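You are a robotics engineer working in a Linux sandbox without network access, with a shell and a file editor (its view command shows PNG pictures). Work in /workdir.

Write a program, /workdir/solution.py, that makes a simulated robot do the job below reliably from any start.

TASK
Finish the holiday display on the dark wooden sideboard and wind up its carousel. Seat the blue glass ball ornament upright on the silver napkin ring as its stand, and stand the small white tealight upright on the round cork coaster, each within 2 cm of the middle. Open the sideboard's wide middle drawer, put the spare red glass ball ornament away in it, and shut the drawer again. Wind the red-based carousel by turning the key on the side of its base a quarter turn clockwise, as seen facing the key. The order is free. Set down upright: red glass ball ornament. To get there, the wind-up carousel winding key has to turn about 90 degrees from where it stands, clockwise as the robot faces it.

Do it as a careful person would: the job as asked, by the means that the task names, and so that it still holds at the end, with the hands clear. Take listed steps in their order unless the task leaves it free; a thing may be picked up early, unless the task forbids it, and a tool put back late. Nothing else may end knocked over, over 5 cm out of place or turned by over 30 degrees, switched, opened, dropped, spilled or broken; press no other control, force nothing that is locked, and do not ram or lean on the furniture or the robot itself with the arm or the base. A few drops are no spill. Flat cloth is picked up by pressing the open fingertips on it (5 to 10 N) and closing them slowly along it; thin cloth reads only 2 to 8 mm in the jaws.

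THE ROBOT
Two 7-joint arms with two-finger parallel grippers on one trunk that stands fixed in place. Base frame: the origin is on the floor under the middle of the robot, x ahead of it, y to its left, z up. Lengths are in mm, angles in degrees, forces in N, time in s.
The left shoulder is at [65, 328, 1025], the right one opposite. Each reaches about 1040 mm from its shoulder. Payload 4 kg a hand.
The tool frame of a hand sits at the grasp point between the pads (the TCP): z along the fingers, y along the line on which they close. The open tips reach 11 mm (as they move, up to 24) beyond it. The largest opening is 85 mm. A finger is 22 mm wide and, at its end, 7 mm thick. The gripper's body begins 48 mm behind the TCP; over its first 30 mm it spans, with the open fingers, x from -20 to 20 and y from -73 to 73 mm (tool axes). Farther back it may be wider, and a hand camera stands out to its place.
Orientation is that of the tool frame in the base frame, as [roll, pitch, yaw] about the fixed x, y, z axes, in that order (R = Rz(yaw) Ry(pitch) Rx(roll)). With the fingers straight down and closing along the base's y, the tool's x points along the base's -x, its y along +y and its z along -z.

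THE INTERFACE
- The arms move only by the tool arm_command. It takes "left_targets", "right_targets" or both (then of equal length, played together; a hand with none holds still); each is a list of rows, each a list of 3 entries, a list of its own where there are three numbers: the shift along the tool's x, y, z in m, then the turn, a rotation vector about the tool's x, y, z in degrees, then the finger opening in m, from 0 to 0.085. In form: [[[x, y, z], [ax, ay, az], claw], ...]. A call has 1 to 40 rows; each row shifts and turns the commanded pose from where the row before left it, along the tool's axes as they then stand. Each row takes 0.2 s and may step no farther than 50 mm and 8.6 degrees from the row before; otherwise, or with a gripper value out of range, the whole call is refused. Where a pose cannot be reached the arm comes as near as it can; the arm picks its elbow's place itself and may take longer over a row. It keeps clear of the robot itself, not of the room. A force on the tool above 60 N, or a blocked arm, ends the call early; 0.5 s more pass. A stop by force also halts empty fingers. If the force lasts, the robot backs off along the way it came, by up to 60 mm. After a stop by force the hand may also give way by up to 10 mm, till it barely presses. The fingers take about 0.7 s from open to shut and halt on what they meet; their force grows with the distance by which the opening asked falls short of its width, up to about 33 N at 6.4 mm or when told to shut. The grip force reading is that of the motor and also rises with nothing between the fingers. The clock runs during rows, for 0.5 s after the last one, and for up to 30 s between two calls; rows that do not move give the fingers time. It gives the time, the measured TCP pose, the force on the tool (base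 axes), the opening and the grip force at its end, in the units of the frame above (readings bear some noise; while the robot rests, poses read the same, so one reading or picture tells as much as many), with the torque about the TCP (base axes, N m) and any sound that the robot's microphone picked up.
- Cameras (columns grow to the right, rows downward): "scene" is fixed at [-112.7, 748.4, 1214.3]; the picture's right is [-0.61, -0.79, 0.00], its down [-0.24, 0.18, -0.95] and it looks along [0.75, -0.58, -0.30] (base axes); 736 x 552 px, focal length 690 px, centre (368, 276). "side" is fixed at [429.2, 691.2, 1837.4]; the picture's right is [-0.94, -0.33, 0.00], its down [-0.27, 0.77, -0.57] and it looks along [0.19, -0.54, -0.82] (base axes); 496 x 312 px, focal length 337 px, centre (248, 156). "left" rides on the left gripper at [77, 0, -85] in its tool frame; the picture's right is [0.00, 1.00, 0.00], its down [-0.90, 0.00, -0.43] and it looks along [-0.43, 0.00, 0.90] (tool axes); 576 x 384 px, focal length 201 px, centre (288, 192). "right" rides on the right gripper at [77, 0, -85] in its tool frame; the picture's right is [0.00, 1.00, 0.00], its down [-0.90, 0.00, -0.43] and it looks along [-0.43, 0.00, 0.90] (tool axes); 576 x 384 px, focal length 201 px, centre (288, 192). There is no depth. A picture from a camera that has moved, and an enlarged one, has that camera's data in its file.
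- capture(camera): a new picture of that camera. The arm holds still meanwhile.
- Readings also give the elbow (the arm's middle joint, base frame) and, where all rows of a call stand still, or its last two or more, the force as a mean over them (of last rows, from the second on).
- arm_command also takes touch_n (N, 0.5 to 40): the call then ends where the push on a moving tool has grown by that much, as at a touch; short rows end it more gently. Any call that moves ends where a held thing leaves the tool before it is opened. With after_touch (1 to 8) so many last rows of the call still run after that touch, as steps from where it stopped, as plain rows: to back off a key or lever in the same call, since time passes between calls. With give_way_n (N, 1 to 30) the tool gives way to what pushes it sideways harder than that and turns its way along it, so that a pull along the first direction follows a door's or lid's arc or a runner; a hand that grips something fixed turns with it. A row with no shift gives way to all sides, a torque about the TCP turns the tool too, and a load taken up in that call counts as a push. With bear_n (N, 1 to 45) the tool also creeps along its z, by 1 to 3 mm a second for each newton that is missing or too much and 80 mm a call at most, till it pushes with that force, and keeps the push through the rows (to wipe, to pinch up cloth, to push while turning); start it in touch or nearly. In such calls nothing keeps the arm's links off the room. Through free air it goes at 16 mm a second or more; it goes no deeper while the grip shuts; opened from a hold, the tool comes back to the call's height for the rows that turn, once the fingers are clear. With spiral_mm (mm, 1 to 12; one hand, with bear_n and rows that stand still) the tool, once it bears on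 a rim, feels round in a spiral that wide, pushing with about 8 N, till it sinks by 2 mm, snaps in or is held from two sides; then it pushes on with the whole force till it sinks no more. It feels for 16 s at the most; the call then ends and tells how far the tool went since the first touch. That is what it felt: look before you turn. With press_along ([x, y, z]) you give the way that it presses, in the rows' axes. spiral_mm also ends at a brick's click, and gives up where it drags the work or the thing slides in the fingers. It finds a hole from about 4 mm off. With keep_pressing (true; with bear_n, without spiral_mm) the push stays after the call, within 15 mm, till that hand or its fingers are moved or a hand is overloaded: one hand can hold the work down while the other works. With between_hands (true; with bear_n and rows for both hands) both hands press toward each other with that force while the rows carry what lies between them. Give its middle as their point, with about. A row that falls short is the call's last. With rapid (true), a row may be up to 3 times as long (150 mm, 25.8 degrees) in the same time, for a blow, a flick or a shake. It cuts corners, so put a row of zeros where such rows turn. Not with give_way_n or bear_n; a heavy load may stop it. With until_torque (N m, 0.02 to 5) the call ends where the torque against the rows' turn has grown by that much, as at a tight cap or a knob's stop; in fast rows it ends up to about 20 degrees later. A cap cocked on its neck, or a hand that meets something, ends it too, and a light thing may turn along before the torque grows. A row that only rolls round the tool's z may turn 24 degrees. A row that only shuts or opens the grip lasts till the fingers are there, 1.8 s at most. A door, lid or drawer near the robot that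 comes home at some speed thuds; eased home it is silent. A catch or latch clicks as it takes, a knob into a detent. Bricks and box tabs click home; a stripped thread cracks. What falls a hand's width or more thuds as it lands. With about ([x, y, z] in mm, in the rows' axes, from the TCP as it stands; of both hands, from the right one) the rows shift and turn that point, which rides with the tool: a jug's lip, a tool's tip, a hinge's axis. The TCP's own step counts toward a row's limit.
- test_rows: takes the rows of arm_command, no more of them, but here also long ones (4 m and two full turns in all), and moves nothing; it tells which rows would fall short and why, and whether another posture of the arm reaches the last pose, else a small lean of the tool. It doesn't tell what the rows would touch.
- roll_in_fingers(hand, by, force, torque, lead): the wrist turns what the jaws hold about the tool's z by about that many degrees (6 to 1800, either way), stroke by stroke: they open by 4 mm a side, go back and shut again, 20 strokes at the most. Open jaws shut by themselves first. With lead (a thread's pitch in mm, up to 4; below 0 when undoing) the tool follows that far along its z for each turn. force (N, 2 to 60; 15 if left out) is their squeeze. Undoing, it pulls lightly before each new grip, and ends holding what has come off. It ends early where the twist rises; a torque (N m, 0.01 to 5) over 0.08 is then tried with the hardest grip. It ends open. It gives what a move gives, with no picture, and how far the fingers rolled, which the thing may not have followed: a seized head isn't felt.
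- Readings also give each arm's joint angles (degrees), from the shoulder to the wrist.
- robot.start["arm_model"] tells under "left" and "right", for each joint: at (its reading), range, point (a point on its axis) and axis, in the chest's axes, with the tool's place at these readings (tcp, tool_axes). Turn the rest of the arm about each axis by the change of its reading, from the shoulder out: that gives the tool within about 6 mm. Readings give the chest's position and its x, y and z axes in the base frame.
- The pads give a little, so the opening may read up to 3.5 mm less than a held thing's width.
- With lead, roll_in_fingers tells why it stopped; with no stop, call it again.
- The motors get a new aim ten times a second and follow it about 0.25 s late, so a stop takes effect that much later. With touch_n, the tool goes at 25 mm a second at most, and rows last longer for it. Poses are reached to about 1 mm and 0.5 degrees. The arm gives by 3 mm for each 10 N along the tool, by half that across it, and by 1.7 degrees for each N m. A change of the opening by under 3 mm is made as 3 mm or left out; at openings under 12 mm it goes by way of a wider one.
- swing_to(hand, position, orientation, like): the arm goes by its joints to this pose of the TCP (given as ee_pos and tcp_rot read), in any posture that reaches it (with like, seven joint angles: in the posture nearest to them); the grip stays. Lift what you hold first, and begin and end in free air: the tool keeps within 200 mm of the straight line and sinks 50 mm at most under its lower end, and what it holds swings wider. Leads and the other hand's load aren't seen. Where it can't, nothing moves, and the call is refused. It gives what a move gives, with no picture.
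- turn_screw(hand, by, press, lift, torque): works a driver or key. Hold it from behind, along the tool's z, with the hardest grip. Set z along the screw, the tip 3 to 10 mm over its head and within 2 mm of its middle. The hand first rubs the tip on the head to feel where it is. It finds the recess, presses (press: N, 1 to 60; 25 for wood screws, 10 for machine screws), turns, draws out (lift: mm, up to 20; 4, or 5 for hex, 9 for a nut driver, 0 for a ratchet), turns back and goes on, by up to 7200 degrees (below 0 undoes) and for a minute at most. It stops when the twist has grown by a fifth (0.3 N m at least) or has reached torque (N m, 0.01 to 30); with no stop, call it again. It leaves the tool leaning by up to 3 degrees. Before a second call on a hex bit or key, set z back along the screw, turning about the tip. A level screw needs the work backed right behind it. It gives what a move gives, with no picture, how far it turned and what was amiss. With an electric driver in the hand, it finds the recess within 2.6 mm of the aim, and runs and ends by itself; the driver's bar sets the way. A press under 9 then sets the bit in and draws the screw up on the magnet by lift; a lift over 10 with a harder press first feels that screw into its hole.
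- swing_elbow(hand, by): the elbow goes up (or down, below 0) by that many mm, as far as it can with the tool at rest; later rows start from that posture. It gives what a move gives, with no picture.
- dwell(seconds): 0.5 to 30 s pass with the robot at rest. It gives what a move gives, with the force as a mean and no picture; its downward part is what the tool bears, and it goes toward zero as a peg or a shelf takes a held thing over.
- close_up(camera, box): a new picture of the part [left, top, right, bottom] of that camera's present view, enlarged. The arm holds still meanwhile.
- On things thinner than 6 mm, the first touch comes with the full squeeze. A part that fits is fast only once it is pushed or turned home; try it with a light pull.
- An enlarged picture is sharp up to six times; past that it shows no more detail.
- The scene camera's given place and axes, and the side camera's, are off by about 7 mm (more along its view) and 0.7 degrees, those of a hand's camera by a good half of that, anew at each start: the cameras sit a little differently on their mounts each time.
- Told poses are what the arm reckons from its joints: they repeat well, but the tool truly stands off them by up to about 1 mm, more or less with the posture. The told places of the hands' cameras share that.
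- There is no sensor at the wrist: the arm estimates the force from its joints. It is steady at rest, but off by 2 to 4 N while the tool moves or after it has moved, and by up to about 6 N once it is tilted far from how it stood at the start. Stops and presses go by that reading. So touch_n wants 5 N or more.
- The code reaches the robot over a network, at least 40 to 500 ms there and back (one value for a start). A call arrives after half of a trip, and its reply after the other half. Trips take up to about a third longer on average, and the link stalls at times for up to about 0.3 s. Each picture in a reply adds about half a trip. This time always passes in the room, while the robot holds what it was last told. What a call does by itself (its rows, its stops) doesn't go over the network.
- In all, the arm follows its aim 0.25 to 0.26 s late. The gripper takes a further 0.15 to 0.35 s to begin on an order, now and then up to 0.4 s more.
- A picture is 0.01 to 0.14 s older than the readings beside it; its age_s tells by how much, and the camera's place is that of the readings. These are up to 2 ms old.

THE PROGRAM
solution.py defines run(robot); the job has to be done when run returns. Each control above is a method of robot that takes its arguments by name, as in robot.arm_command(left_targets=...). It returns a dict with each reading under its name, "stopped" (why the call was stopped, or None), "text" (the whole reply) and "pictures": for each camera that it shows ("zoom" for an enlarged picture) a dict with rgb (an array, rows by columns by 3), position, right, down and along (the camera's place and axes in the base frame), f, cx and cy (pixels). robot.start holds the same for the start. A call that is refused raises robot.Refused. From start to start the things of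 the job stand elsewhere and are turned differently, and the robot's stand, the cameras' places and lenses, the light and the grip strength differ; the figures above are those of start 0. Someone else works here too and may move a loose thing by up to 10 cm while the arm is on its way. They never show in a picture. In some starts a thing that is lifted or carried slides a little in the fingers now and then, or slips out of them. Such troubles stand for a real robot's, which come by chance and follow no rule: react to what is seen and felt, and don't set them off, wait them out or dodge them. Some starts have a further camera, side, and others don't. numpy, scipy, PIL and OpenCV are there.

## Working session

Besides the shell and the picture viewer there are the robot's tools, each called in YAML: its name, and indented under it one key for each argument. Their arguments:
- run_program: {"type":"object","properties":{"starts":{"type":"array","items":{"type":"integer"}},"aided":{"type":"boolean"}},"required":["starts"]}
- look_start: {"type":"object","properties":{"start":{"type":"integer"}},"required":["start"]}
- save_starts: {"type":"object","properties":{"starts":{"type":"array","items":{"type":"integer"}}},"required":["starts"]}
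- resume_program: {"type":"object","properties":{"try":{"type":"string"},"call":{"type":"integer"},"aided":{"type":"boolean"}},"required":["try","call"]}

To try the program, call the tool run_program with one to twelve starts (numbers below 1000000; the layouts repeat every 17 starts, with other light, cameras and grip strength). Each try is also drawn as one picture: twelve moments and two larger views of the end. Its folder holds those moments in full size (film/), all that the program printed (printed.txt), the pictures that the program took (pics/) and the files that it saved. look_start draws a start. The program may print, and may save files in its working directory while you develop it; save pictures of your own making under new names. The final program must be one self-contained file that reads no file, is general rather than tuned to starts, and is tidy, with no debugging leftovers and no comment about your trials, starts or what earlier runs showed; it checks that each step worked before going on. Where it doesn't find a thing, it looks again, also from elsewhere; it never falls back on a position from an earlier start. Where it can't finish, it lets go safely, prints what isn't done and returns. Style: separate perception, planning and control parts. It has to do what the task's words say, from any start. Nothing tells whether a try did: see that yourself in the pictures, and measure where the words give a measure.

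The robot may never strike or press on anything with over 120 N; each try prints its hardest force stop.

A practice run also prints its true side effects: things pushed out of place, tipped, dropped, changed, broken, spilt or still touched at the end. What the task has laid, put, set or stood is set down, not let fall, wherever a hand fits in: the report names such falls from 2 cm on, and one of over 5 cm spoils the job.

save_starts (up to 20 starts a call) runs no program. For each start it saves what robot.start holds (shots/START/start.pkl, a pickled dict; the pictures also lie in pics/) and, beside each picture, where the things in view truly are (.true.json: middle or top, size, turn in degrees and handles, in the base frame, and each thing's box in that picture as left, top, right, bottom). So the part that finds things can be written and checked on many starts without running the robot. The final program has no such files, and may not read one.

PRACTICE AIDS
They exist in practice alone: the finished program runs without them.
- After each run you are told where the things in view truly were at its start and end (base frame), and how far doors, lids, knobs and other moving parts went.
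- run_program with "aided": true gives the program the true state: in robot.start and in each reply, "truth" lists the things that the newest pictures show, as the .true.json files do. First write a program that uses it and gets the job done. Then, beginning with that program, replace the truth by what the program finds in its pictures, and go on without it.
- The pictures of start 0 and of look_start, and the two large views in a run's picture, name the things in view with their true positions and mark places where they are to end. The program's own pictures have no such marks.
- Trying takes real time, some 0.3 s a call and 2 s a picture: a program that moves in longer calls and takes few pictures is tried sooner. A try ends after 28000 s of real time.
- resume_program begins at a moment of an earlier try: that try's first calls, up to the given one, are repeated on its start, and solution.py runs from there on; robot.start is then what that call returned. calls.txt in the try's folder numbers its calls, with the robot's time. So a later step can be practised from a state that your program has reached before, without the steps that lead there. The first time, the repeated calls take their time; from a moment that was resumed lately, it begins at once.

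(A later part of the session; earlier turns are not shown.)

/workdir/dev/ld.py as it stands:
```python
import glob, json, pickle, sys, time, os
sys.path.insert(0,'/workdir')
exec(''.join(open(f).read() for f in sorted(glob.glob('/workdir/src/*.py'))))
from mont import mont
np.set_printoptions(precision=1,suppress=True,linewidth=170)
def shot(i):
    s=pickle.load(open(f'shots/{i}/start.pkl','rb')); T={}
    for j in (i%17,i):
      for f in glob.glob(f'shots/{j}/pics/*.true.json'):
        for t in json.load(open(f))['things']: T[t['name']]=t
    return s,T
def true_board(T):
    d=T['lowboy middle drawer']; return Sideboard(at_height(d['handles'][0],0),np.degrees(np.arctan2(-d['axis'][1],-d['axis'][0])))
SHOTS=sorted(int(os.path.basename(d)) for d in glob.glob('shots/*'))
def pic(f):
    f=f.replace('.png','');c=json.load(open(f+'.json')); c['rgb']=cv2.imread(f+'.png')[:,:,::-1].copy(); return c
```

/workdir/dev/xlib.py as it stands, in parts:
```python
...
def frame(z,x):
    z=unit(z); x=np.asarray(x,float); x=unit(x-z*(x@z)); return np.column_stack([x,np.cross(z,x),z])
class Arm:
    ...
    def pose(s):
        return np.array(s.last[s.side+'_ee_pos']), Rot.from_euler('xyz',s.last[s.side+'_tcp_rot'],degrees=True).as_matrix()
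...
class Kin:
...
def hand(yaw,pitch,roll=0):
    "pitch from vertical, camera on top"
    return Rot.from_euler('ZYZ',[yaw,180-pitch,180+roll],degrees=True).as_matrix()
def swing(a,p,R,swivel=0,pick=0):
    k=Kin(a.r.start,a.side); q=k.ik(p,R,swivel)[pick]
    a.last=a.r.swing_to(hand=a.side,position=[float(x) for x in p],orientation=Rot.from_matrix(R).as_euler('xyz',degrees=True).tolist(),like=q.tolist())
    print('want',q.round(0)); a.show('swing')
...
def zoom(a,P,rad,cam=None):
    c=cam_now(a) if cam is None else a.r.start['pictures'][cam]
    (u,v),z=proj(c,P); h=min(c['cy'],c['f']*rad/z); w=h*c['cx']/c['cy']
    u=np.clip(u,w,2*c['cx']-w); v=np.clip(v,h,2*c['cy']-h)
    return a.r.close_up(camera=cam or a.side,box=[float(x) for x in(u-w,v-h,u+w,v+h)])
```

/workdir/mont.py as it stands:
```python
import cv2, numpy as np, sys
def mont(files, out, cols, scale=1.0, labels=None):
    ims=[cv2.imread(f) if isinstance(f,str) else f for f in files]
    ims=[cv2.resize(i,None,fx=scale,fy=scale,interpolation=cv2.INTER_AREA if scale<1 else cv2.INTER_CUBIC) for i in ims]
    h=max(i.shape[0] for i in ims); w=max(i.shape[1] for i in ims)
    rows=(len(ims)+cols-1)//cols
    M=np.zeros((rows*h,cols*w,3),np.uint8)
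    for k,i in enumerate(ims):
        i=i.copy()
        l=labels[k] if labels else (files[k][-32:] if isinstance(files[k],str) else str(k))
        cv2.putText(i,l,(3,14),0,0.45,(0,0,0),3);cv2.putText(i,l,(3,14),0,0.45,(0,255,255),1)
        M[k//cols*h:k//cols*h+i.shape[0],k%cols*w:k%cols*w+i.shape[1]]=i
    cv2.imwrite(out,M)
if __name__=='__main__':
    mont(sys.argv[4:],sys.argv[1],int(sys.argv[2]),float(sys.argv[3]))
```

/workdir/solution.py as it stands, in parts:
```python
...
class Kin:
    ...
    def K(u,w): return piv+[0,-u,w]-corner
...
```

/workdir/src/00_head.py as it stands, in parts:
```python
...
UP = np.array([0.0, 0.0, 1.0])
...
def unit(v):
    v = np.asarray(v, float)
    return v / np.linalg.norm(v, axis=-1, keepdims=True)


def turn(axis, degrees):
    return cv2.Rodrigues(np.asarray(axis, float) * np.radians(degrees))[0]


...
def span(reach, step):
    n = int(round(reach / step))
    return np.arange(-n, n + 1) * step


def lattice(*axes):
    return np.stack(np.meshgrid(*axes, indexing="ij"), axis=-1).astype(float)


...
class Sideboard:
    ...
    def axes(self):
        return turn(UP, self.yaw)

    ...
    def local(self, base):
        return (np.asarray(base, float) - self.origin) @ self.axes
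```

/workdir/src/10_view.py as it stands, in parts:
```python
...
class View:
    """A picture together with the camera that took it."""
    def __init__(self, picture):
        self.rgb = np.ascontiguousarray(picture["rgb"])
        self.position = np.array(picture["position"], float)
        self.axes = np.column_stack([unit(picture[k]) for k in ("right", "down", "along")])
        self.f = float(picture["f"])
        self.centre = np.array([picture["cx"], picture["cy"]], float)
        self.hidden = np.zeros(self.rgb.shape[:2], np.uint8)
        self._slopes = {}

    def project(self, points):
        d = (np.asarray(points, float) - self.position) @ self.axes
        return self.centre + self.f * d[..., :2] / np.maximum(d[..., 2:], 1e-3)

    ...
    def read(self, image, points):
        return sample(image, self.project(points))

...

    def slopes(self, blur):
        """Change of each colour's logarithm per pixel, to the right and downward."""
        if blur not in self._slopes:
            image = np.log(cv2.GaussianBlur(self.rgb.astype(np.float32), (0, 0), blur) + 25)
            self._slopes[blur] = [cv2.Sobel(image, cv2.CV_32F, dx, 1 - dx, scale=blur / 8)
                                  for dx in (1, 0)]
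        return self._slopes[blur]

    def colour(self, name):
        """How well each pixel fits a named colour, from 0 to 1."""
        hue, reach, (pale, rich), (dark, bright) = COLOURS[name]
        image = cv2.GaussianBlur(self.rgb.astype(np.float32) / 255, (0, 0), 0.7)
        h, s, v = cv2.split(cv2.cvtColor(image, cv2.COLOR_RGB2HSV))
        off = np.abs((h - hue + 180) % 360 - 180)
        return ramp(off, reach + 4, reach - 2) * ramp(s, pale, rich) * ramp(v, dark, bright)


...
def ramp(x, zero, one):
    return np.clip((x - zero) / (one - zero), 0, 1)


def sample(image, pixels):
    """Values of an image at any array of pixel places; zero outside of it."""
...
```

View /workdir/tmp/a.png

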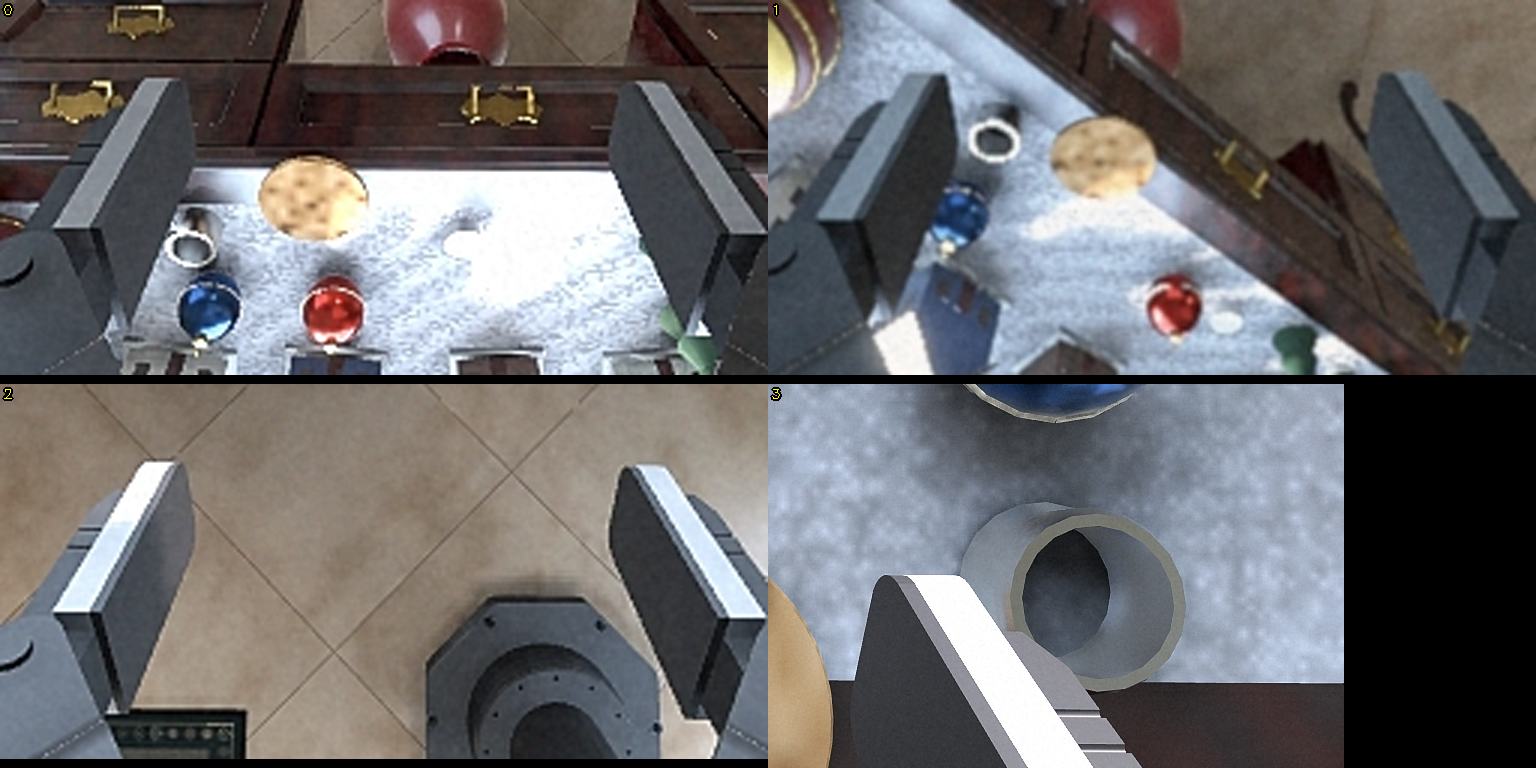

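```bash
cd /workdir; cat > dev/x4.py <<'E'
import io, contextlib, json
def run(robot):
    with contextlib.redirect_stdout(io.StringIO()): go(robot)
def go(robot):
    A={h:Arm(robot,h) for h in('left','right')}; K={h:Kin(robot.start,h) for h in A}
    seen={}; log=[]
    def note(r,tag,h):
        for t in r['truth']: seen[t['name']+(str(t['centre']) if 'tree' in t['name'] else '')]=t
        if tag: log.append(dict(tag=tag,hand=h,pose=[x.tolist() for x in A[h].pose()],gap=A[h].last[h+'_finger_gap'],truth=r['truth']))
    note(robot.start,None,None)
    d=seen['lowboy middle drawer']; o=np.array(d['handles'][0])*[1,1,0]; yaw=np.degrees(np.arctan2(-d['axis'][1],-d['axis'][0])); B=Rot.from_euler('z',yaw,degrees=True).as_matrix()
    def view(h,t,dist,ang,pmin):
        y=np.degrees(np.arctan2(*(t-K[h].S)[1::-1]))
        for pitch in range(pmin,70,5):
            for yy in (yaw,(yaw+y)/2,y):
                H=hand(yy,pitch); p=t-H@(np.array([77,0,-85])+dist*np.array([-np.sin(np.radians(ang)),0,np.cos(np.radians(ang))]))
                if np.linalg.norm(p-309.5*H[:,2]-K[h].S)<700: return p,H
    for h,y in(('left',0),('right',-280)):
        a=A[h]; t=o+B@[140,y,860]; p,H=view(h,t,360,10,15)
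        swing(a,p,H)
        note(robot.close_up(camera=h,box=[153,180,423,360]),'fingers',h)
        note(robot.capture(camera=h),'wide',h)
        note(zoom(a,o+B@[140,0,860],160),'half',h); note(zoom(a,o+B@[140,-280,860],160),'half',h)
        a.go(p+B@[-25,35,0],H); note(robot.capture(camera=h),'wide2',h)
        for n in(('tealight','red glass ornament') if h=='left' else ('sterling napkin ring','blue glass ornament')):
            t=np.array(seen[n]['centre']); v=view(h,t,220,22,35)
            if v is None: continue
            a.go(*v); note(zoom(a,t,55),n,h)
        a.go(p*[1,1,0]+[-200,150 if h=='left' else -50,1220],H)
    json.dump(dict(seen=seen,log=log),open('log.json','w'))
E
cat dev/xlib.py dev/x4.py > solution.py
```

```text
(no output)
```

run_program:
  starts: [2,3,4,5,8,9,10,11,13]
  aided: true

```text
start 2: the program ran to its end; ended at 48 s after 24 calls; force stops 0; side effects: none; picture: runs/006_start2/film.png
truly, at the start (base frame, mm): lowboy middle drawer middle [902.0, 275.0, 749.0], slid to 0.0 (shut 0.0, open 320.0); blue glass ornament middle [965.0, -18.0, 892.0], turned -168.0 degrees; sterling napkin ring middle [820.0, -87.0, 874.0], turned 180.0 degrees; tealight middle [878.0, 255.0, 868.0], turned -21.0 degrees; coaster middle [804.0, 52.0, 863.0], turned 139.0 degrees; red glass ornament middle [945.0, 113.0, 892.0], turned -65.0 degrees; wind-up carousel winding key middle [768.0, -233.0, 892.0], turned to 0.1 degrees (shut 0.0, open 360.0)
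truly, at the end (base frame, mm): lowboy middle drawer middle [902.0, 275.0, 749.0], slid to 0.0 (shut 0.0, open 320.0); blue glass ornament middle [965.0, -18.0, 892.0], turned -168.0 degrees; sterling napkin ring middle [820.0, -87.0, 874.0], turned 180.0 degrees; tealight middle [878.0, 255.0, 868.0], turned -21.0 degrees; coaster middle [804.0, 52.0, 863.0], turned 139.0 degrees; red glass ornament middle [945.0, 113.0, 892.0], turned -65.0 degrees; wind-up carousel winding key middle [768.0, -233.0, 892.0], turned to 0.1 degrees (shut 0.0, open 360.0); wind-up carousel platform middle [870.0, -220.0, 997.0], turned to -0.0 degrees (shut 0.0, open 360.0)
truly, parts that move: lowboy middle drawer slides from 0 (shut) to 320 (open) mm: 0 at the start, 0 to 0 on the way, 0 at the end; wind-up carousel winding key turns from 0 (shut) to 360 (open) degrees: 0.1 at the start, 0.1 to 0.1 on the way, 0.1 at the end; wind-up carousel platform turns from 0 (shut) to 360 (open) degrees: -0 at the start, -0 to -0 on the way, -0 at the end; lowboy upper right drawer slides from 0 (shut) to 320 (open) mm: 0 at the start, 0 to 0 on the way, 0 at the end; lowboy lower right drawer slides from 0 (shut) to 320 (open) mm: 0 at the start, 0 to 0 on the way, 0 at the end

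start 3: the program ran to its end; ended at 47 s after 24 calls; force stops 0; side effects: none; picture: runs/006_start3/film.png
truly, at the start (base frame, mm): lowboy middle drawer middle [852.0, 375.0, 749.0], slid to 0.0 (shut 0.0, open 320.0); blue glass ornament middle [895.0, 71.0, 892.0], turned -59.0 degrees; sterling napkin ring middle [780.0, 48.0, 874.0], turned 17.0 degrees; tealight middle [760.0, 465.0, 868.0], turned -6.0 degrees; coaster middle [795.0, 202.0, 863.0], turned 168.0 degrees; red glass ornament middle [875.0, 328.0, 892.0], turned 29.0 degrees; wind-up carousel winding key middle [718.0, -133.0, 892.0], turned to 0.1 degrees (shut 0.0, open 360.0)
truly, at the end (base frame, mm): lowboy middle drawer middle [852.0, 375.0, 749.0], slid to 0.0 (shut 0.0, open 320.0); blue glass ornament middle [895.0, 71.0, 892.0], turned -59.0 degrees; sterling napkin ring middle [780.0, 48.0, 874.0], turned 17.0 degrees; tealight middle [760.0, 465.0, 868.0], turned -6.0 degrees; coaster middle [795.0, 202.0, 863.0], turned 168.0 degrees; red glass ornament middle [875.0, 328.0, 892.0], turned 29.0 degrees; wind-up carousel winding key middle [718.0, -133.0, 892.0], turned to 0.1 degrees (shut 0.0, open 360.0); wind-up carousel platform middle [820.0, -120.0, 997.0], turned to -0.0 degrees (shut 0.0, open 360.0)
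truly, parts that move: lowboy middle drawer slides from 0 (shut) to 320 (open) mm: 0 at the start, 0 to 0 on the way, 0 at the end; wind-up carousel winding key turns from 0 (shut) to 360 (open) degrees: 0.1 at the start, 0.1 to 0.1 on the way, 0.1 at the end; wind-up carousel platform turns from 0 (shut) to 360 (open) degrees: -0 at the start, -0 to -0 on the way, -0 at the end; lowboy upper right drawer slides from 0 (shut) to 320 (open) mm: 0 at the start, 0 to 0 on the way, 0 at the end; lowboy lower right drawer slides from 0 (shut) to 320 (open) mm: 0 at the start, 0 to 0 on the way, 0 at the end

start 4: the program ran to its end; ended at 33 s after 24 calls; force stops 0; side effects: none; picture: runs/006_start4/film.png
truly, at the start (base frame, mm): lowboy middle drawer middle [802.0, 275.0, 749.0], slid to 0.0 (shut 0.0, open 320.0); blue glass ornament middle [779.0, -72.0, 892.0], turned 167.0 degrees; sterling napkin ring middle [690.0, -81.0, 874.0], turned 178.0 degrees; tealight middle [782.0, 176.0, 868.0], turned 158.0 degrees; coaster middle [720.0, 52.0, 863.0], turned 180.0 degrees; red glass ornament middle [869.0, 34.0, 892.0], turned -66.0 degrees; wind-up carousel winding key middle [668.0, -233.0, 892.0], turned to 0.1 degrees (shut 0.0, open 360.0); wind-up carousel platform middle [770.0, -220.0, 997.0], turned to -0.0 degrees (shut 0.0, open 360.0); wind-up carousel middle [770.0, -220.0, 887.0], turned -90.0 degrees
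truly, at the end (base frame, mm): lowboy middle drawer middle [802.0, 275.0, 749.0], slid to 0.0 (shut 0.0, open 320.0); blue glass ornament middle [779.0, -72.0, 892.0], turned 167.0 degrees; sterling napkin ring middle [690.0, -81.0, 874.0], turned 178.0 degrees; tealight middle [782.0, 176.0, 868.0], turned 158.0 degrees; coaster middle [720.0, 52.0, 863.0], turned 180.0 degrees; red glass ornament middle [869.0, 34.0, 892.0], turned -66.0 degrees; wind-up carousel winding key middle [668.0, -233.0, 892.0], turned to 0.1 degrees (shut 0.0, open 360.0); wind-up carousel platform middle [770.0, -220.0, 997.0], turned to -0.0 degrees (shut 0.0, open 360.0); village fir tree middle [755.0, 377.0, 905.0], turned 180.0 degrees; village fir tree middle [766.0, 476.0, 895.0], turned 180.0 degrees; village fir tree middle [758.0, 584.0, 915.0], turned 180.0 degrees
truly, parts that move: lowboy middle drawer slides from 0 (shut) to 320 (open) mm: 0 at the start, 0 to 0 on the way, 0 at the end; wind-up carousel winding key turns from 0 (shut) to 360 (open) degrees: 0.1 at the start, 0.1 to 0.1 on the way, 0.1 at the end; wind-up carousel platform turns from 0 (shut) to 360 (open) degrees: -0 at the start, -0 to -0 on the way, -0 at the end; lowboy upper right drawer slides from 0 (shut) to 320 (open) mm: 0 at the start, 0 to 0 on the way, 0 at the end; lowboy lower right drawer slides from 0 (shut) to 320 (open) mm: 0 at the start, 0 to 0 on the way, 0 at the end

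start 5: the program ran to its end; ended at 45 s after 24 calls; force stops 0; side effects: none; picture: runs/006_start5/film.png
truly, at the start (base frame, mm): lowboy middle drawer middle [852.0, 275.0, 749.0], slid to 0.0 (shut 0.0, open 320.0); blue glass ornament middle [919.0, 55.0, 892.0], turned 33.0 degrees; sterling napkin ring middle [762.0, -9.0, 874.0], turned 103.0 degrees; tealight middle [751.0, 420.0, 868.0], turned -107.0 degrees; coaster middle [771.0, 104.0, 863.0], turned -45.0 degrees; red glass ornament middle [856.0, 329.0, 892.0], turned 88.0 degrees; wind-up carousel winding key middle [718.0, -233.0, 892.0], turned to 0.1 degrees (shut 0.0, open 360.0)
truly, at the end (base frame, mm): lowboy middle drawer middle [852.0, 275.0, 749.0], slid to 0.0 (shut 0.0, open 320.0); blue glass ornament middle [919.0, 55.0, 892.0], turned 33.0 degrees; sterling napkin ring middle [762.0, -9.0, 874.0], turned 103.0 degrees; tealight middle [751.0, 420.0, 868.0], turned -107.0 degrees; coaster middle [771.0, 104.0, 863.0], turned -45.0 degrees; red glass ornament middle [856.0, 329.0, 892.0], turned 88.0 degrees; wind-up carousel winding key middle [718.0, -233.0, 892.0], turned to 0.1 degrees (shut 0.0, open 360.0); wind-up carousel platform middle [820.0, -220.0, 997.0], turned to -0.0 degrees (shut 0.0, open 360.0)
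truly, parts that move: lowboy middle drawer slides from 0 (shut) to 320 (open) mm: 0 at the start, 0 to 0 on the way, 0 at the end; wind-up carousel winding key turns from 0 (shut) to 360 (open) degrees: 0.1 at the start, 0.1 to 0.1 on the way, 0.1 at the end; wind-up carousel platform turns from 0 (shut) to 360 (open) degrees: -0 at the start, -0 to -0 on the way, -0 at the end; lowboy upper right drawer slides from 0 (shut) to 320 (open) mm: 0 at the start, 0 to 0 on the way, 0 at the end; lowboy lower right drawer slides from 0 (shut) to 320 (open) mm: 0 at the start, 0 to 0 on the way, 0 at the end

start 8: the program ran to its end; ended at 35 s after 24 calls; force stops 0; side effects: none; picture: runs/006_start8/film.png
truly, at the start (base frame, mm): lowboy middle drawer middle [802.0, 325.0, 749.0], slid to 0.0 (shut 0.0, open 320.0); blue glass ornament middle [695.0, 43.0, 892.0], turned 8.0 degrees; sterling napkin ring middle [767.0, 4.0, 874.0], turned -81.0 degrees; tealight middle [902.0, 341.0, 868.0], turned 41.0 degrees; coaster middle [720.0, 160.0, 863.0], turned -154.0 degrees; red glass ornament middle [764.0, 292.0, 892.0], turned -76.0 degrees; wind-up carousel winding key middle [668.0, -183.0, 892.0], turned to 0.1 degrees (shut 0.0, open 360.0); wind-up carousel platform middle [770.0, -170.0, 997.0], turned to -0.0 degrees (shut 0.0, open 360.0); village fir tree middle [776.0, 464.0, 905.0], turned 180.0 degrees; wind-up carousel middle [770.0, -170.0, 887.0], turned -90.0 degrees
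truly, at the end (base frame, mm): lowboy middle drawer middle [802.0, 325.0, 749.0], slid to 0.0 (shut 0.0, open 320.0); blue glass ornament middle [695.0, 43.0, 892.0], turned 8.0 degrees; sterling napkin ring middle [767.0, 4.0, 874.0], turned -81.0 degrees; tealight middle [902.0, 341.0, 868.0], turned 41.0 degrees; coaster middle [720.0, 160.0, 863.0], turned -154.0 degrees; red glass ornament middle [764.0, 292.0, 892.0], turned -76.0 degrees; wind-up carousel winding key middle [668.0, -183.0, 892.0], turned to 0.1 degrees (shut 0.0, open 360.0); wind-up carousel platform middle [770.0, -170.0, 997.0], turned to -0.0 degrees (shut 0.0, open 360.0); village fir tree middle [776.0, 464.0, 905.0], turned 180.0 degrees
truly, parts that move: lowboy middle drawer slides from 0 (shut) to 320 (open) mm: 0 at the start, 0 to 0 on the way, 0 at the end; wind-up carousel winding key turns from 0 (shut) to 360 (open) degrees: 0.1 at the start, 0.1 to 0.1 on the way, 0.1 at the end; wind-up carousel platform turns from 0 (shut) to 360 (open) degrees: -0 at the start, -0 to -0 on the way, -0 at the end; lowboy upper right drawer slides from 0 (shut) to 320 (open) mm: 0 at the start, 0 to 0 on the way, 0 at the end; lowboy lower right drawer slides from 0 (shut) to 320 (open) mm: 0 at the start, 0 to 0 on the way, 0 at the end

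start 9: the program ran to its end; ended at 37 s after 24 calls; force stops 0; side effects: none; picture: runs/006_start9/film.png
truly, at the start (base frame, mm): lowboy middle drawer middle [867.0, -337.0, 749.0], slid to 0.0 (shut 0.0, open 320.0); blue glass ornament middle [692.0, -515.0, 892.0], turned -174.0 degrees; sterling napkin ring middle [607.0, -474.0, 874.0], turned -69.0 degrees; tealight middle [870.0, -255.0, 868.0], turned -160.0 degrees; coaster middle [651.0, -382.0, 863.0], turned 135.0 degrees; red glass ornament middle [822.0, -313.0, 892.0], turned 153.0 degrees; wind-up carousel winding key middle [414.0, -602.0, 892.0], turned to 0.1 degrees (shut 0.0, open 360.0); wind-up carousel platform middle [495.0, -665.0, 997.0], turned to -0.0 degrees (shut 0.0, open 360.0)
truly, at the end (base frame, mm): lowboy middle drawer middle [867.0, -337.0, 749.0], slid to 0.0 (shut 0.0, open 320.0); blue glass ornament middle [692.0, -515.0, 892.0], turned -174.0 degrees; sterling napkin ring middle [607.0, -474.0, 874.0], turned -69.0 degrees; tealight middle [870.0, -255.0, 868.0], turned -160.0 degrees; coaster middle [651.0, -382.0, 863.0], turned 135.0 degrees; red glass ornament middle [736.0, -312.0, 892.0], turned 151.0 degrees; wind-up carousel winding key middle [414.0, -602.0, 892.0], turned to 0.1 degrees (shut 0.0, open 360.0); wind-up carousel platform middle [495.0, -665.0, 997.0], turned to -0.0 degrees (shut 0.0, open 360.0); wind-up carousel middle [495.0, -665.0, 887.0], turned -135.0 degrees
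truly, parts that move: lowboy middle drawer slides from 0 (shut) to 320 (open) mm: 0 at the start, 0 to 0 on the way, 0 at the end; wind-up carousel winding key turns from 0 (shut) to 360 (open) degrees: 0.1 at the start, 0.1 to 0.1 on the way, 0.1 at the end; wind-up carousel platform turns from 0 (shut) to 360 (open) degrees: -0 at the start, -0 to -0 on the way, -0 at the end; lowboy upper right drawer slides from 0 (shut) to 320 (open) mm: 0 at the start, 0 to 0 on the way, 0 at the end; lowboy lower right drawer slides from 0 (shut) to 320 (open) mm: 0 at the start, 0 to 0 on the way, 0 at the end

start 10: the program ran to its end; ended at 40 s after 24 calls; force stops 0; side effects: none; picture: runs/006_start10/film.png
truly, at the start (base frame, mm): lowboy middle drawer middle [852.0, 375.0, 749.0], slid to 0.0 (shut 0.0, open 320.0); blue glass ornament middle [906.0, 123.0, 892.0], turned 123.0 degrees; sterling napkin ring middle [776.0, 66.0, 874.0], turned -173.0 degrees; tealight middle [805.0, 354.0, 868.0], turned -1.0 degrees; coaster middle [757.0, 210.0, 863.0], turned -74.0 degrees; red glass ornament middle [735.0, 377.0, 892.0], turned 178.0 degrees; wind-up carousel winding key middle [718.0, -133.0, 892.0], turned to 0.1 degrees (shut 0.0, open 360.0); wind-up carousel platform middle [820.0, -120.0, 997.0], turned to -0.0 degrees (shut 0.0, open 360.0); wind-up carousel middle [820.0, -120.0, 887.0], turned -90.0 degrees
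truly, at the end (base frame, mm): lowboy middle drawer middle [852.0, 375.0, 749.0], slid to 0.0 (shut 0.0, open 320.0); blue glass ornament middle [906.0, 123.0, 892.0], turned 123.0 degrees; sterling napkin ring middle [776.0, 66.0, 874.0], turned -173.0 degrees; tealight middle [805.0, 354.0, 868.0], turned -1.0 degrees; coaster middle [757.0, 210.0, 863.0], turned -74.0 degrees; red glass ornament middle [783.0, 404.0, 892.0], turned 179.0 degrees; wind-up carousel winding key middle [718.0, -133.0, 892.0], turned to 0.1 degrees (shut 0.0, open 360.0); wind-up carousel platform middle [820.0, -120.0, 997.0], turned to -0.0 degrees (shut 0.0, open 360.0); village fir tree middle [805.0, 493.0, 905.0], turned -180.0 degrees
truly, parts that move: lowboy middle drawer slides from 0 (shut) to 320 (open) mm: 0 at the start, 0 to 0 on the way, 0 at the end; wind-up carousel winding key turns from 0 (shut) to 360 (open) degrees: 0.1 at the start, 0.1 to 0.1 on the way, 0.1 at the end; wind-up carousel platform turns from 0 (shut) to 360 (open) degrees: -0 at the start, -0 to -0 on the way, -0 at the end; lowboy upper right drawer slides from 0 (shut) to 320 (open) mm: 0 at the start, 0 to 0 on the way, 0 at the end; lowboy lower right drawer slides from 0 (shut) to 320 (open) mm: 0 at the start, 0 to 0 on the way, 0 at the end

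start 11: the program ran to its end; ended at 47 s after 24 calls; force stops 0; side effects: none; picture: runs/006_start11/film.png
truly, at the start (base frame, mm): lowboy middle drawer middle [902.0, 275.0, 749.0], slid to 0.0 (shut 0.0, open 320.0); blue glass ornament middle [979.0, 231.0, 892.0], turned 79.0 degrees; sterling napkin ring middle [844.0, -8.0, 874.0], turned -26.0 degrees; tealight middle [963.0, 72.0, 868.0], turned -147.0 degrees; coaster middle [796.0, 123.0, 863.0], turned 71.0 degrees; red glass ornament middle [900.0, 248.0, 892.0], turned 179.0 degrees; wind-up carousel winding key middle [768.0, -233.0, 892.0], turned to 0.1 degrees (shut 0.0, open 360.0)
truly, at the end (base frame, mm): lowboy middle drawer middle [902.0, 275.0, 749.0], slid to 0.0 (shut 0.0, open 320.0); blue glass ornament middle [979.0, 231.0, 892.0], turned 79.0 degrees; sterling napkin ring middle [844.0, -8.0, 874.0], turned -26.0 degrees; tealight middle [963.0, 72.0, 868.0], turned -147.0 degrees; coaster middle [796.0, 123.0, 863.0], turned 71.0 degrees; red glass ornament middle [900.0, 248.0, 892.0], turned 179.0 degrees; wind-up carousel winding key middle [768.0, -233.0, 892.0], turned to 0.1 degrees (shut 0.0, open 360.0); wind-up carousel platform middle [870.0, -220.0, 997.0], turned to -0.0 degrees (shut 0.0, open 360.0)
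truly, parts that move: lowboy middle drawer slides from 0 (shut) to 320 (open) mm: 0 at the start, 0 to 0 on the way, 0 at the end; wind-up carousel winding key turns from 0 (shut) to 360 (open) degrees: 0.1 at the start, 0.1 to 0.1 on the way, 0.1 at the end; wind-up carousel platform turns from 0 (shut) to 360 (open) degrees: -0 at the start, -0 to -0 on the way, -0 at the end; lowboy upper right drawer slides from 0 (shut) to 320 (open) mm: 0 at the start, 0 to 0 on the way, 0 at the end; lowboy lower right drawer slides from 0 (shut) to 320 (open) mm: 0 at the start, 0 to 0 on the way, 0 at the end

start 13: the program ran to its end; ended at 35 s after 24 calls; force stops 0; side effects: none; picture: runs/006_start13/film.png
truly, at the start (base frame, mm): lowboy middle drawer middle [802.0, 325.0, 749.0], slid to 0.0 (shut 0.0, open 320.0); blue glass ornament middle [853.0, 246.0, 892.0], turned 115.0 degrees; sterling napkin ring middle [859.0, 40.0, 874.0], turned -171.0 degrees; tealight middle [694.0, 237.0, 868.0], turned 51.0 degrees; coaster middle [730.0, 128.0, 863.0], turned -20.0 degrees; red glass ornament middle [808.0, 345.0, 892.0], turned 20.0 degrees; wind-up carousel winding key middle [668.0, -183.0, 892.0], turned to 0.1 degrees (shut 0.0, open 360.0); wind-up carousel platform middle [770.0, -170.0, 997.0], turned to -0.0 degrees (shut 0.0, open 360.0); wind-up carousel middle [770.0, -170.0, 887.0], turned -90.0 degrees
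truly, at the end (base frame, mm): lowboy middle drawer middle [802.0, 325.0, 749.0], slid to 0.0 (shut 0.0, open 320.0); blue glass ornament middle [853.0, 246.0, 892.0], turned 115.0 degrees; sterling napkin ring middle [859.0, 40.0, 874.0], turned -171.0 degrees; tealight middle [694.0, 237.0, 868.0], turned 51.0 degrees; coaster middle [730.0, 128.0, 863.0], turned -20.0 degrees; red glass ornament middle [857.0, 337.0, 892.0], turned 15.0 degrees; wind-up carousel winding key middle [668.0, -183.0, 892.0], turned to 0.1 degrees (shut 0.0, open 360.0); wind-up carousel platform middle [770.0, -170.0, 997.0], turned to -0.0 degrees (shut 0.0, open 360.0); village fir tree middle [755.0, 491.0, 905.0], turned 180.0 degrees
truly, parts that move: lowboy middle drawer slides from 0 (shut) to 320 (open) mm: 0 at the start, 0 to 0 on the way, 0 at the end; wind-up carousel winding key turns from 0 (shut) to 360 (open) degrees: 0.1 at the start, 0.1 to 0.1 on the way, 0.1 at the end; wind-up carousel platform turns from 0 (shut) to 360 (open) degrees: -0 at the start, -0 to -0 on the way, -0 at the end; lowboy upper right drawer slides from 0 (shut) to 320 (open) mm: 0 at the start, 0 to 0 on the way, 0 at the end; lowboy lower right drawer slides from 0 (shut) to 320 (open) mm: 0 at the start, 0 to 0 on the way, 0 at the end
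```

```bash
cd /workdir; ls runs; ls runs/005*
```

```text
002_start0
003_start0
004_start0
006_start10
006_start11
006_start13
006_start2
006_start3
006_start4
006_start5
006_start8
006_start9ls: cannot access 'runs/005*': No such file or directory
```

```bash
cd /workdir; cat >> dev/ld.py <<'E'
def dataset():
    for d in sorted(glob.glob('runs/006_*'),key=lambda d:int(d.split('start')[1])):
        J=json.load(open(d+'/log.json')); fs=sorted(glob.glob(d+'/pics/*.png')); fs=[f for f in fs if '/000_' not in f]
        for e,f in zip(J['log'],fs): e['file']=f
        yield int(d.split('start')[1]),J['seen'],J['log']
E
python3 - <<'E'
import sys; sys.path.insert(0,'dev')
from ld import *
W=[];Z=[]
for i,S,L in dataset():
    b=true_board(S)
    print(i,' '.join(f"{n[8:12]}{b.local(t['centre'])[:2].round().astype(int).tolist()}" for n,t in sorted(S.items()) if n.startswith('village') and b.local(t['centre'])[1]<230))
    W.append([e['file'] for e in L if e['tag']=='wide'][0]); Z+=[e['file'] for e in L if e['tag'] in('tealight','sterling napkin ring')]
mont(W,'tmp/a.png',3); mont(Z,'tmp/b.png',6,0.5)
E
```

```text
2 boat[344, -555] chap[340, -380] fir [120, 102] fir [131, 202] fir [225, 148] inn[343, -36] post[341, 138] scho[345, -211]
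3 boat[376, -518] chap[372, -343] fir [151, 139] fir [257, 185] inn[374, 1] post[372, 175] scho[376, -174]
4 boat[344, -555] chap[340, -380] fir [120, 102] fir [131, 201] fir [225, 147] inn[343, -37] post[341, 137] scho[345, -211]
5 boat[372, -518] chap[368, -343] fir [148, 139] fir [253, 185] inn[371, 1] post[369, 175] scho[373, -174]
8 boat[365, -518] chap[362, -343] fir [141, 139] fir [246, 185] inn[364, 1] post[362, 175] scho[366, -174]
9 boat[303, -518] chap[300, -344] fir [185, 185] fir [79, 139] inn[303, 0] post[301, 175] scho[305, -175]
10 boat[344, -539] chap[340, -364] fir [120, 118] fir [131, 218] fir [225, 164] inn[343, -20] post[341, 154] scho[345, -195]
11 boat[344, -497] chap[340, -323] fir [120, 160] fir [225, 205] inn[343, 21] post[341, 195] scho[345, -153]
13 boat[344, -492] chap[340, -317] fir [120, 166] fir [225, 211] inn[343, 27] post[341, 201] scho[345, -147]
```

View /workdir/tmp/a.png

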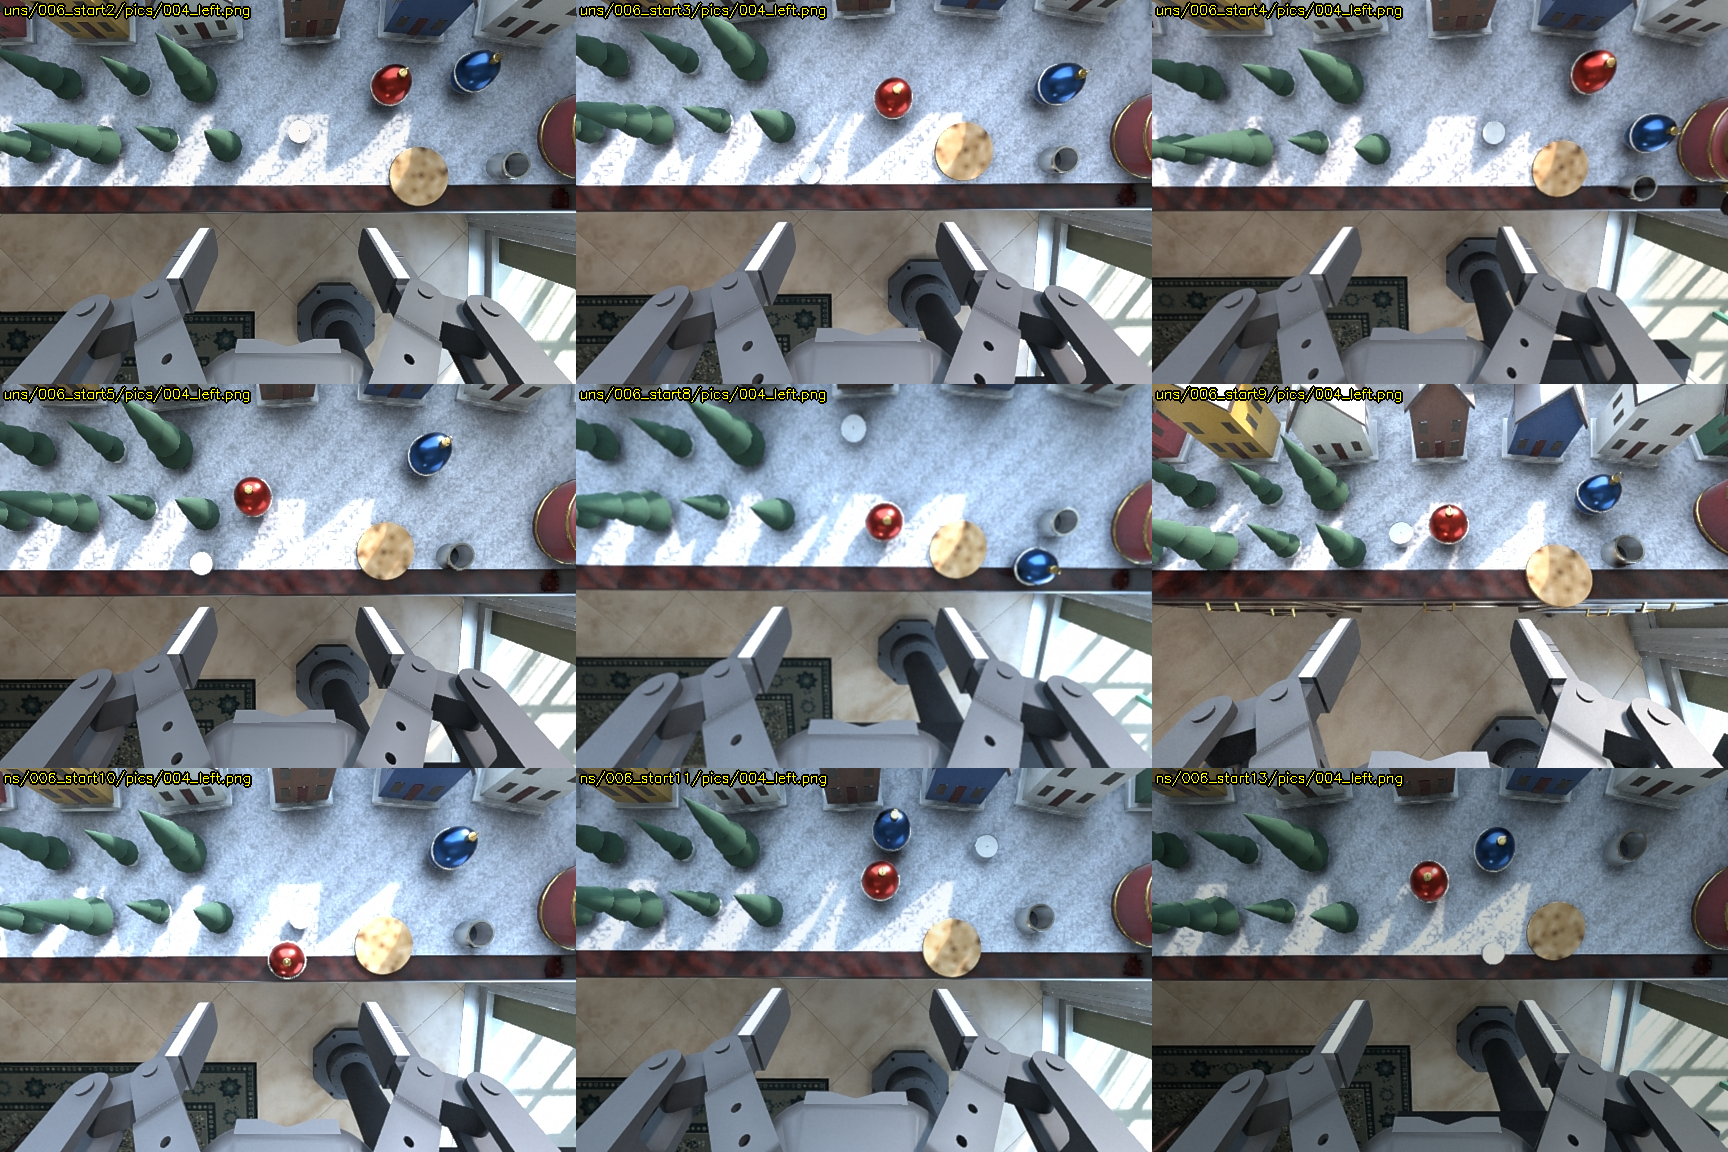

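View /workdir/tmp/b.png

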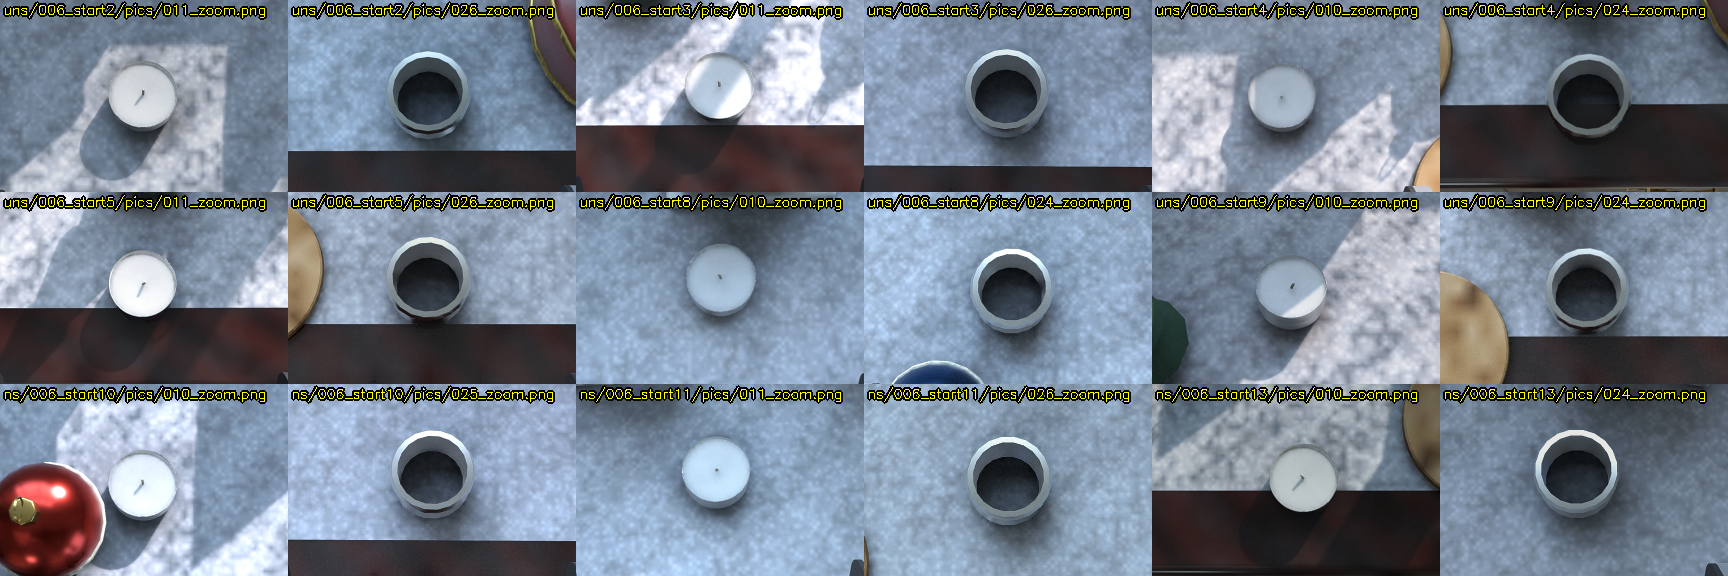

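```bash
cd /workdir; python3 - <<'E'
s=open('src/10_view.py').read()
a=s.index('    def slopes(self'); b=s.index('    def colour(self')
s=s[:a]+'''    def scale(self, point):
        """Pixels per mm at a point."""
        return self.f / max((point - self.position) @ self.axes[:, 2], 1.0)

    def edges(self, blur):
        """Edge strength from 0 to 1, as a vector at twice the angle of the edge."""
        blur = round(float(blur), 1)
        if blur not in self._edges:
            image = np.log(cv2.GaussianBlur(self.rgb.astype(np.float32), (0, 0), blur) + 25)
            dx, dy = (cv2.Sobel(image, cv2.CV_32F, k, 1 - k, scale=blur / 8) for k in (1, 0))
            xx, yy, xy = (dx * dx).mean(2), (dy * dy).mean(2), (dx * dy).mean(2)
            size = np.sqrt(xx + yy) + 1e-9
            self._edges[blur] = np.dstack([yy - xx, -2 * xy]) / (size * (size + 0.025))[..., None]
        return self._edges[blur]

    def agreement(self, pixels, directions, blur):
        """How well the picture shows an edge of the given direction at each pixel place."""
        edge = sample(self.edges(blur), pixels)
        x, y = directions[..., 0], directions[..., 1]
        return (edge[..., 0] * (x * x - y * y) + edge[..., 1] * 2 * x * y) / (x * x + y * y + 1e-12)

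    def trace(self, outline):
        """Pixel places and directions of an outline's short strokes."""
        ends = self.project(outline)
        return ends[..., 0, :], ends[..., 1, :] - ends[..., 0, :]

    def match(self, outline, blur):
        return self.agreement(*self.trace(outline), blur).mean(axis=-1)

'''+s[b:]
s=s.replace('self._slopes = {}','self._edges = {}')
open('src/10_view.py','w').write(s)
E
cat > src/12_fit.py <<'E'
# An outline is an array of short strokes, each a pair of points.

def strokes(points, directions):
    return np.stack([points, points + 0.1 * unit(directions)], axis=-2)


def polyline(corners, spacing):
    parts = []
    for a, b in itertools.pairwise(np.asarray(corners, float)):
        count = max(2, int(np.linalg.norm(b - a) / spacing))
        shares = (np.arange(count)[:, None] + 0.5) / count
        parts.append(strokes(a + shares * (b - a), b - a))
    return np.concatenate(parts)


def circle(radius, normal=UP, count=36):
    normal = unit(normal)
    first = unit(np.cross(normal, np.eye(3)[np.argmin(np.abs(normal))]))
    angles = np.linspace(0, 2 * np.pi, count, endpoint=False)[:, None]
    spokes = np.cos(angles) * first + np.sin(angles) * np.cross(normal, first)
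    return strokes(radius * spokes, np.cross(normal, spokes))


def match_at(view, outline, places, step):
    """How well an outline matches at each of many places that lie a step apart."""
    flat = places.reshape(-1, 3)
    blur = np.clip(0.45 * step * view.scale(flat.mean(axis=0)), 1.0, 4.0)
    scores = [view.match(outline + part[:, None, None], blur)
              for part in np.array_split(flat, 1 + len(flat) // 2000)]
    return np.concatenate(scores).reshape(places.shape[:-1])


def snap(views, model, start, spread, reaches=(4.0, 2.5, 1.5)):
    """Fit the parameters of model(parameters) -> outline to the nearest edges in the pictures.

    Each parameter is expected within about `spread` of its start. Gives them and the match.
    """
    start = np.asarray(start, float)
    found = start
    for reach in reaches:
        pulls = []
        for view in views:
            pixels, directions = view.trace(model(found))
            normals = unit(directions[:, ::-1] * [1, -1] + 1e-12)
            probes = pixels[:, None] + span(reach, 0.1)[:, None] * normals[:, None]
            fits = view.agreement(probes, directions[:, None], 1.1)
            nearest = probes[np.arange(len(probes)), fits.argmax(axis=1)]
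            pulls.append((view, nearest, normals * ramp(fits.max(axis=1), 0.1, 0.6)[:, None]))

        def misfit(parameters):
            points = model(parameters)[:, 0]
            gaps = [np.sum((v.project(points) - aim) * normal, axis=1) for v, aim, normal in pulls]
            return np.concatenate(gaps + [0.4 * (parameters - start) / spread])

        found = optimize.least_squares(misfit, found, loss="soft_l1", f_scale=0.5, max_nfev=15).x
    return found, float(np.mean([view.match(model(found), 1.1) for view in views]))


def pad_outline(gap):
    """Edges of the two open finger pads that a hand's own camera sees, in the tool frame."""
    inner, face, outer, root, tip = gap / 2, gap / 2 + 1.2, gap / 2 + 7.5, -26.5, 11.0
    lines = [[(11, face, root), (11, face, tip - 4)], [(11, outer, root), (11, outer, tip - 4)],
             [(11, face, root), (11, outer, root)], [(10, inner, tip - 1), (10, outer, tip - 1)],
             [(-11, inner, root), (-11, inner, tip - 4)], [(-7, inner, tip), (7, inner, tip)]]
    return np.concatenate([polyline(np.array(line) * [1, side, 1], 1.2)
                           for line in lines for side in (1, -1)])


def camera_offset(view, pose, gap):
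    """How far a hand's camera truly sits from its told place (tool axes), and the match."""
    pads = pose.apply(pad_outline(gap))
    shifts = lattice(*[span(12, 1.0)] * 3).reshape(-1, 3)
    rough = shifts[np.argmax(np.concatenate(
        [view.match(pads[::3] + part[:, None, None], 2.0) for part in np.array_split(shifts, 10)]))]
    shift, score = snap([view], lambda s: pads + s, rough, 5.0, reaches=(3.0, 2.0, 1.5))
    return -shift @ pose.R, score


E
cat >> src/00_head.py <<'E'
@dataclass
class Pose:
    """Place p and axes R (as columns) of a hand's tool frame."""
    p: np.ndarray
    R: np.ndarray

    def apply(self, points):
        return np.asarray(points, float) @ self.R.T + self.p

    def inverse(self, points):
        return (np.asarray(points, float) - self.p) @ self.R

    def shifted(self, by):
        return Pose(self.p + by, self.R)

    def backed(self, by):
        return self.shifted(-by * self.R[:, 2])

    def at_height(self, z):
        return Pose(at_height(self.p, z), self.R)

    def rotation_to(self, other):
        return Rotation.from_matrix(self.R.T @ other.R).as_rotvec(degrees=True)

    def steps_to(self, other, shift, angle):
        """Evenly spaced poses on the straight way to another, that one included."""
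        rotation = self.rotation_to(other)
        count = int(np.ceil(max(np.linalg.norm(other.p - self.p) / shift,
                                np.linalg.norm(rotation) / angle, 1e-9)))
        return [Pose(self.p + share * (other.p - self.p), self.R @ turn(rotation, share))
                for share in np.arange(1, count + 1) / count]


E
cat >> dev/ld.py <<'E'
def draw(view,outl,im=None,col=(0,255,0)):
    if im is None: im=view.rgb[:,:,::-1].copy()
    for p in view.project(outl[:,0] if outl.ndim==3 else outl):
        if np.abs(p).max()<5000: cv2.circle(im,tuple(((p-.5)*16).round().astype(int).tolist()),12,col,-1,cv2.LINE_AA,4)
    return im
E
cat > dev/t_cal.py <<'E'
from ld import *
ims=[];O=[];out={}
for i,S,L in dataset():
    for e in L:
        if e['tag']=='fingers':
            v=View(pic(e['file'])); P=Pose(*map(np.array,e['pose'])); t=time.time(); o,sc=camera_offset(v,P,e['gap']); O.append(o); out[i,e['hand']]=o
            print(i,e['hand'],o,round(sc,2),end=' | '); ims.append(draw(v,P.apply(pad_outline(e['gap'])-o))[60:320])
print(np.mean(O,0),np.std(O,0),time.time()-t); mont(ims[4:8],'tmp/a.png',2,1.5); pickle.dump(out,open('tmp/off.pkl','wb'))
E
python3 dev/t_cal.py
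```

```text
2 left [ 0.5  0.2 -0.8] 0.62 | 2 right [-0.3  2.3 -0.8] 0.64 | 3 left [-1.3 -0.1 -2.1] 0.62 | 3 right [-0.7  1.8  0.1] 0.64 | 4 left [ 3.2  6.9 -4.6] 0.6 | 4 right [ 1.3 -2.   3.4] 0.64 | 5 left [-0.9  1.1 -3.7] 0.61 | 5 right [-3.6  2.3  0.9] 0.64 | 8 left [-2.8  0.3  0.7] 0.64 | 8 right [ 5.6 -0.1 -5.1] 0.63 | 9 left [-0.   3.5  6.9] 0.55 | 9 right [ 2.6 -2.1 -2.2] 0.62 | 10 left [ 5.2 -0.7  1.3] 0.56 | 10 right [-1.6 -0.3 -0.9] 0.63 | 11 left [-1.9  2.  -3.3] 0.65 | 11 right [ 0.9 -1.9  2.4] 0.53 | 13 left [ 2.  -1.9  2.6] 0.61 | 13 right [-1.9  4.9 -0.2] 0.6 | [ 0.4  0.9 -0.3] [2.5 2.4 2.9] 0.14612841606140137
```

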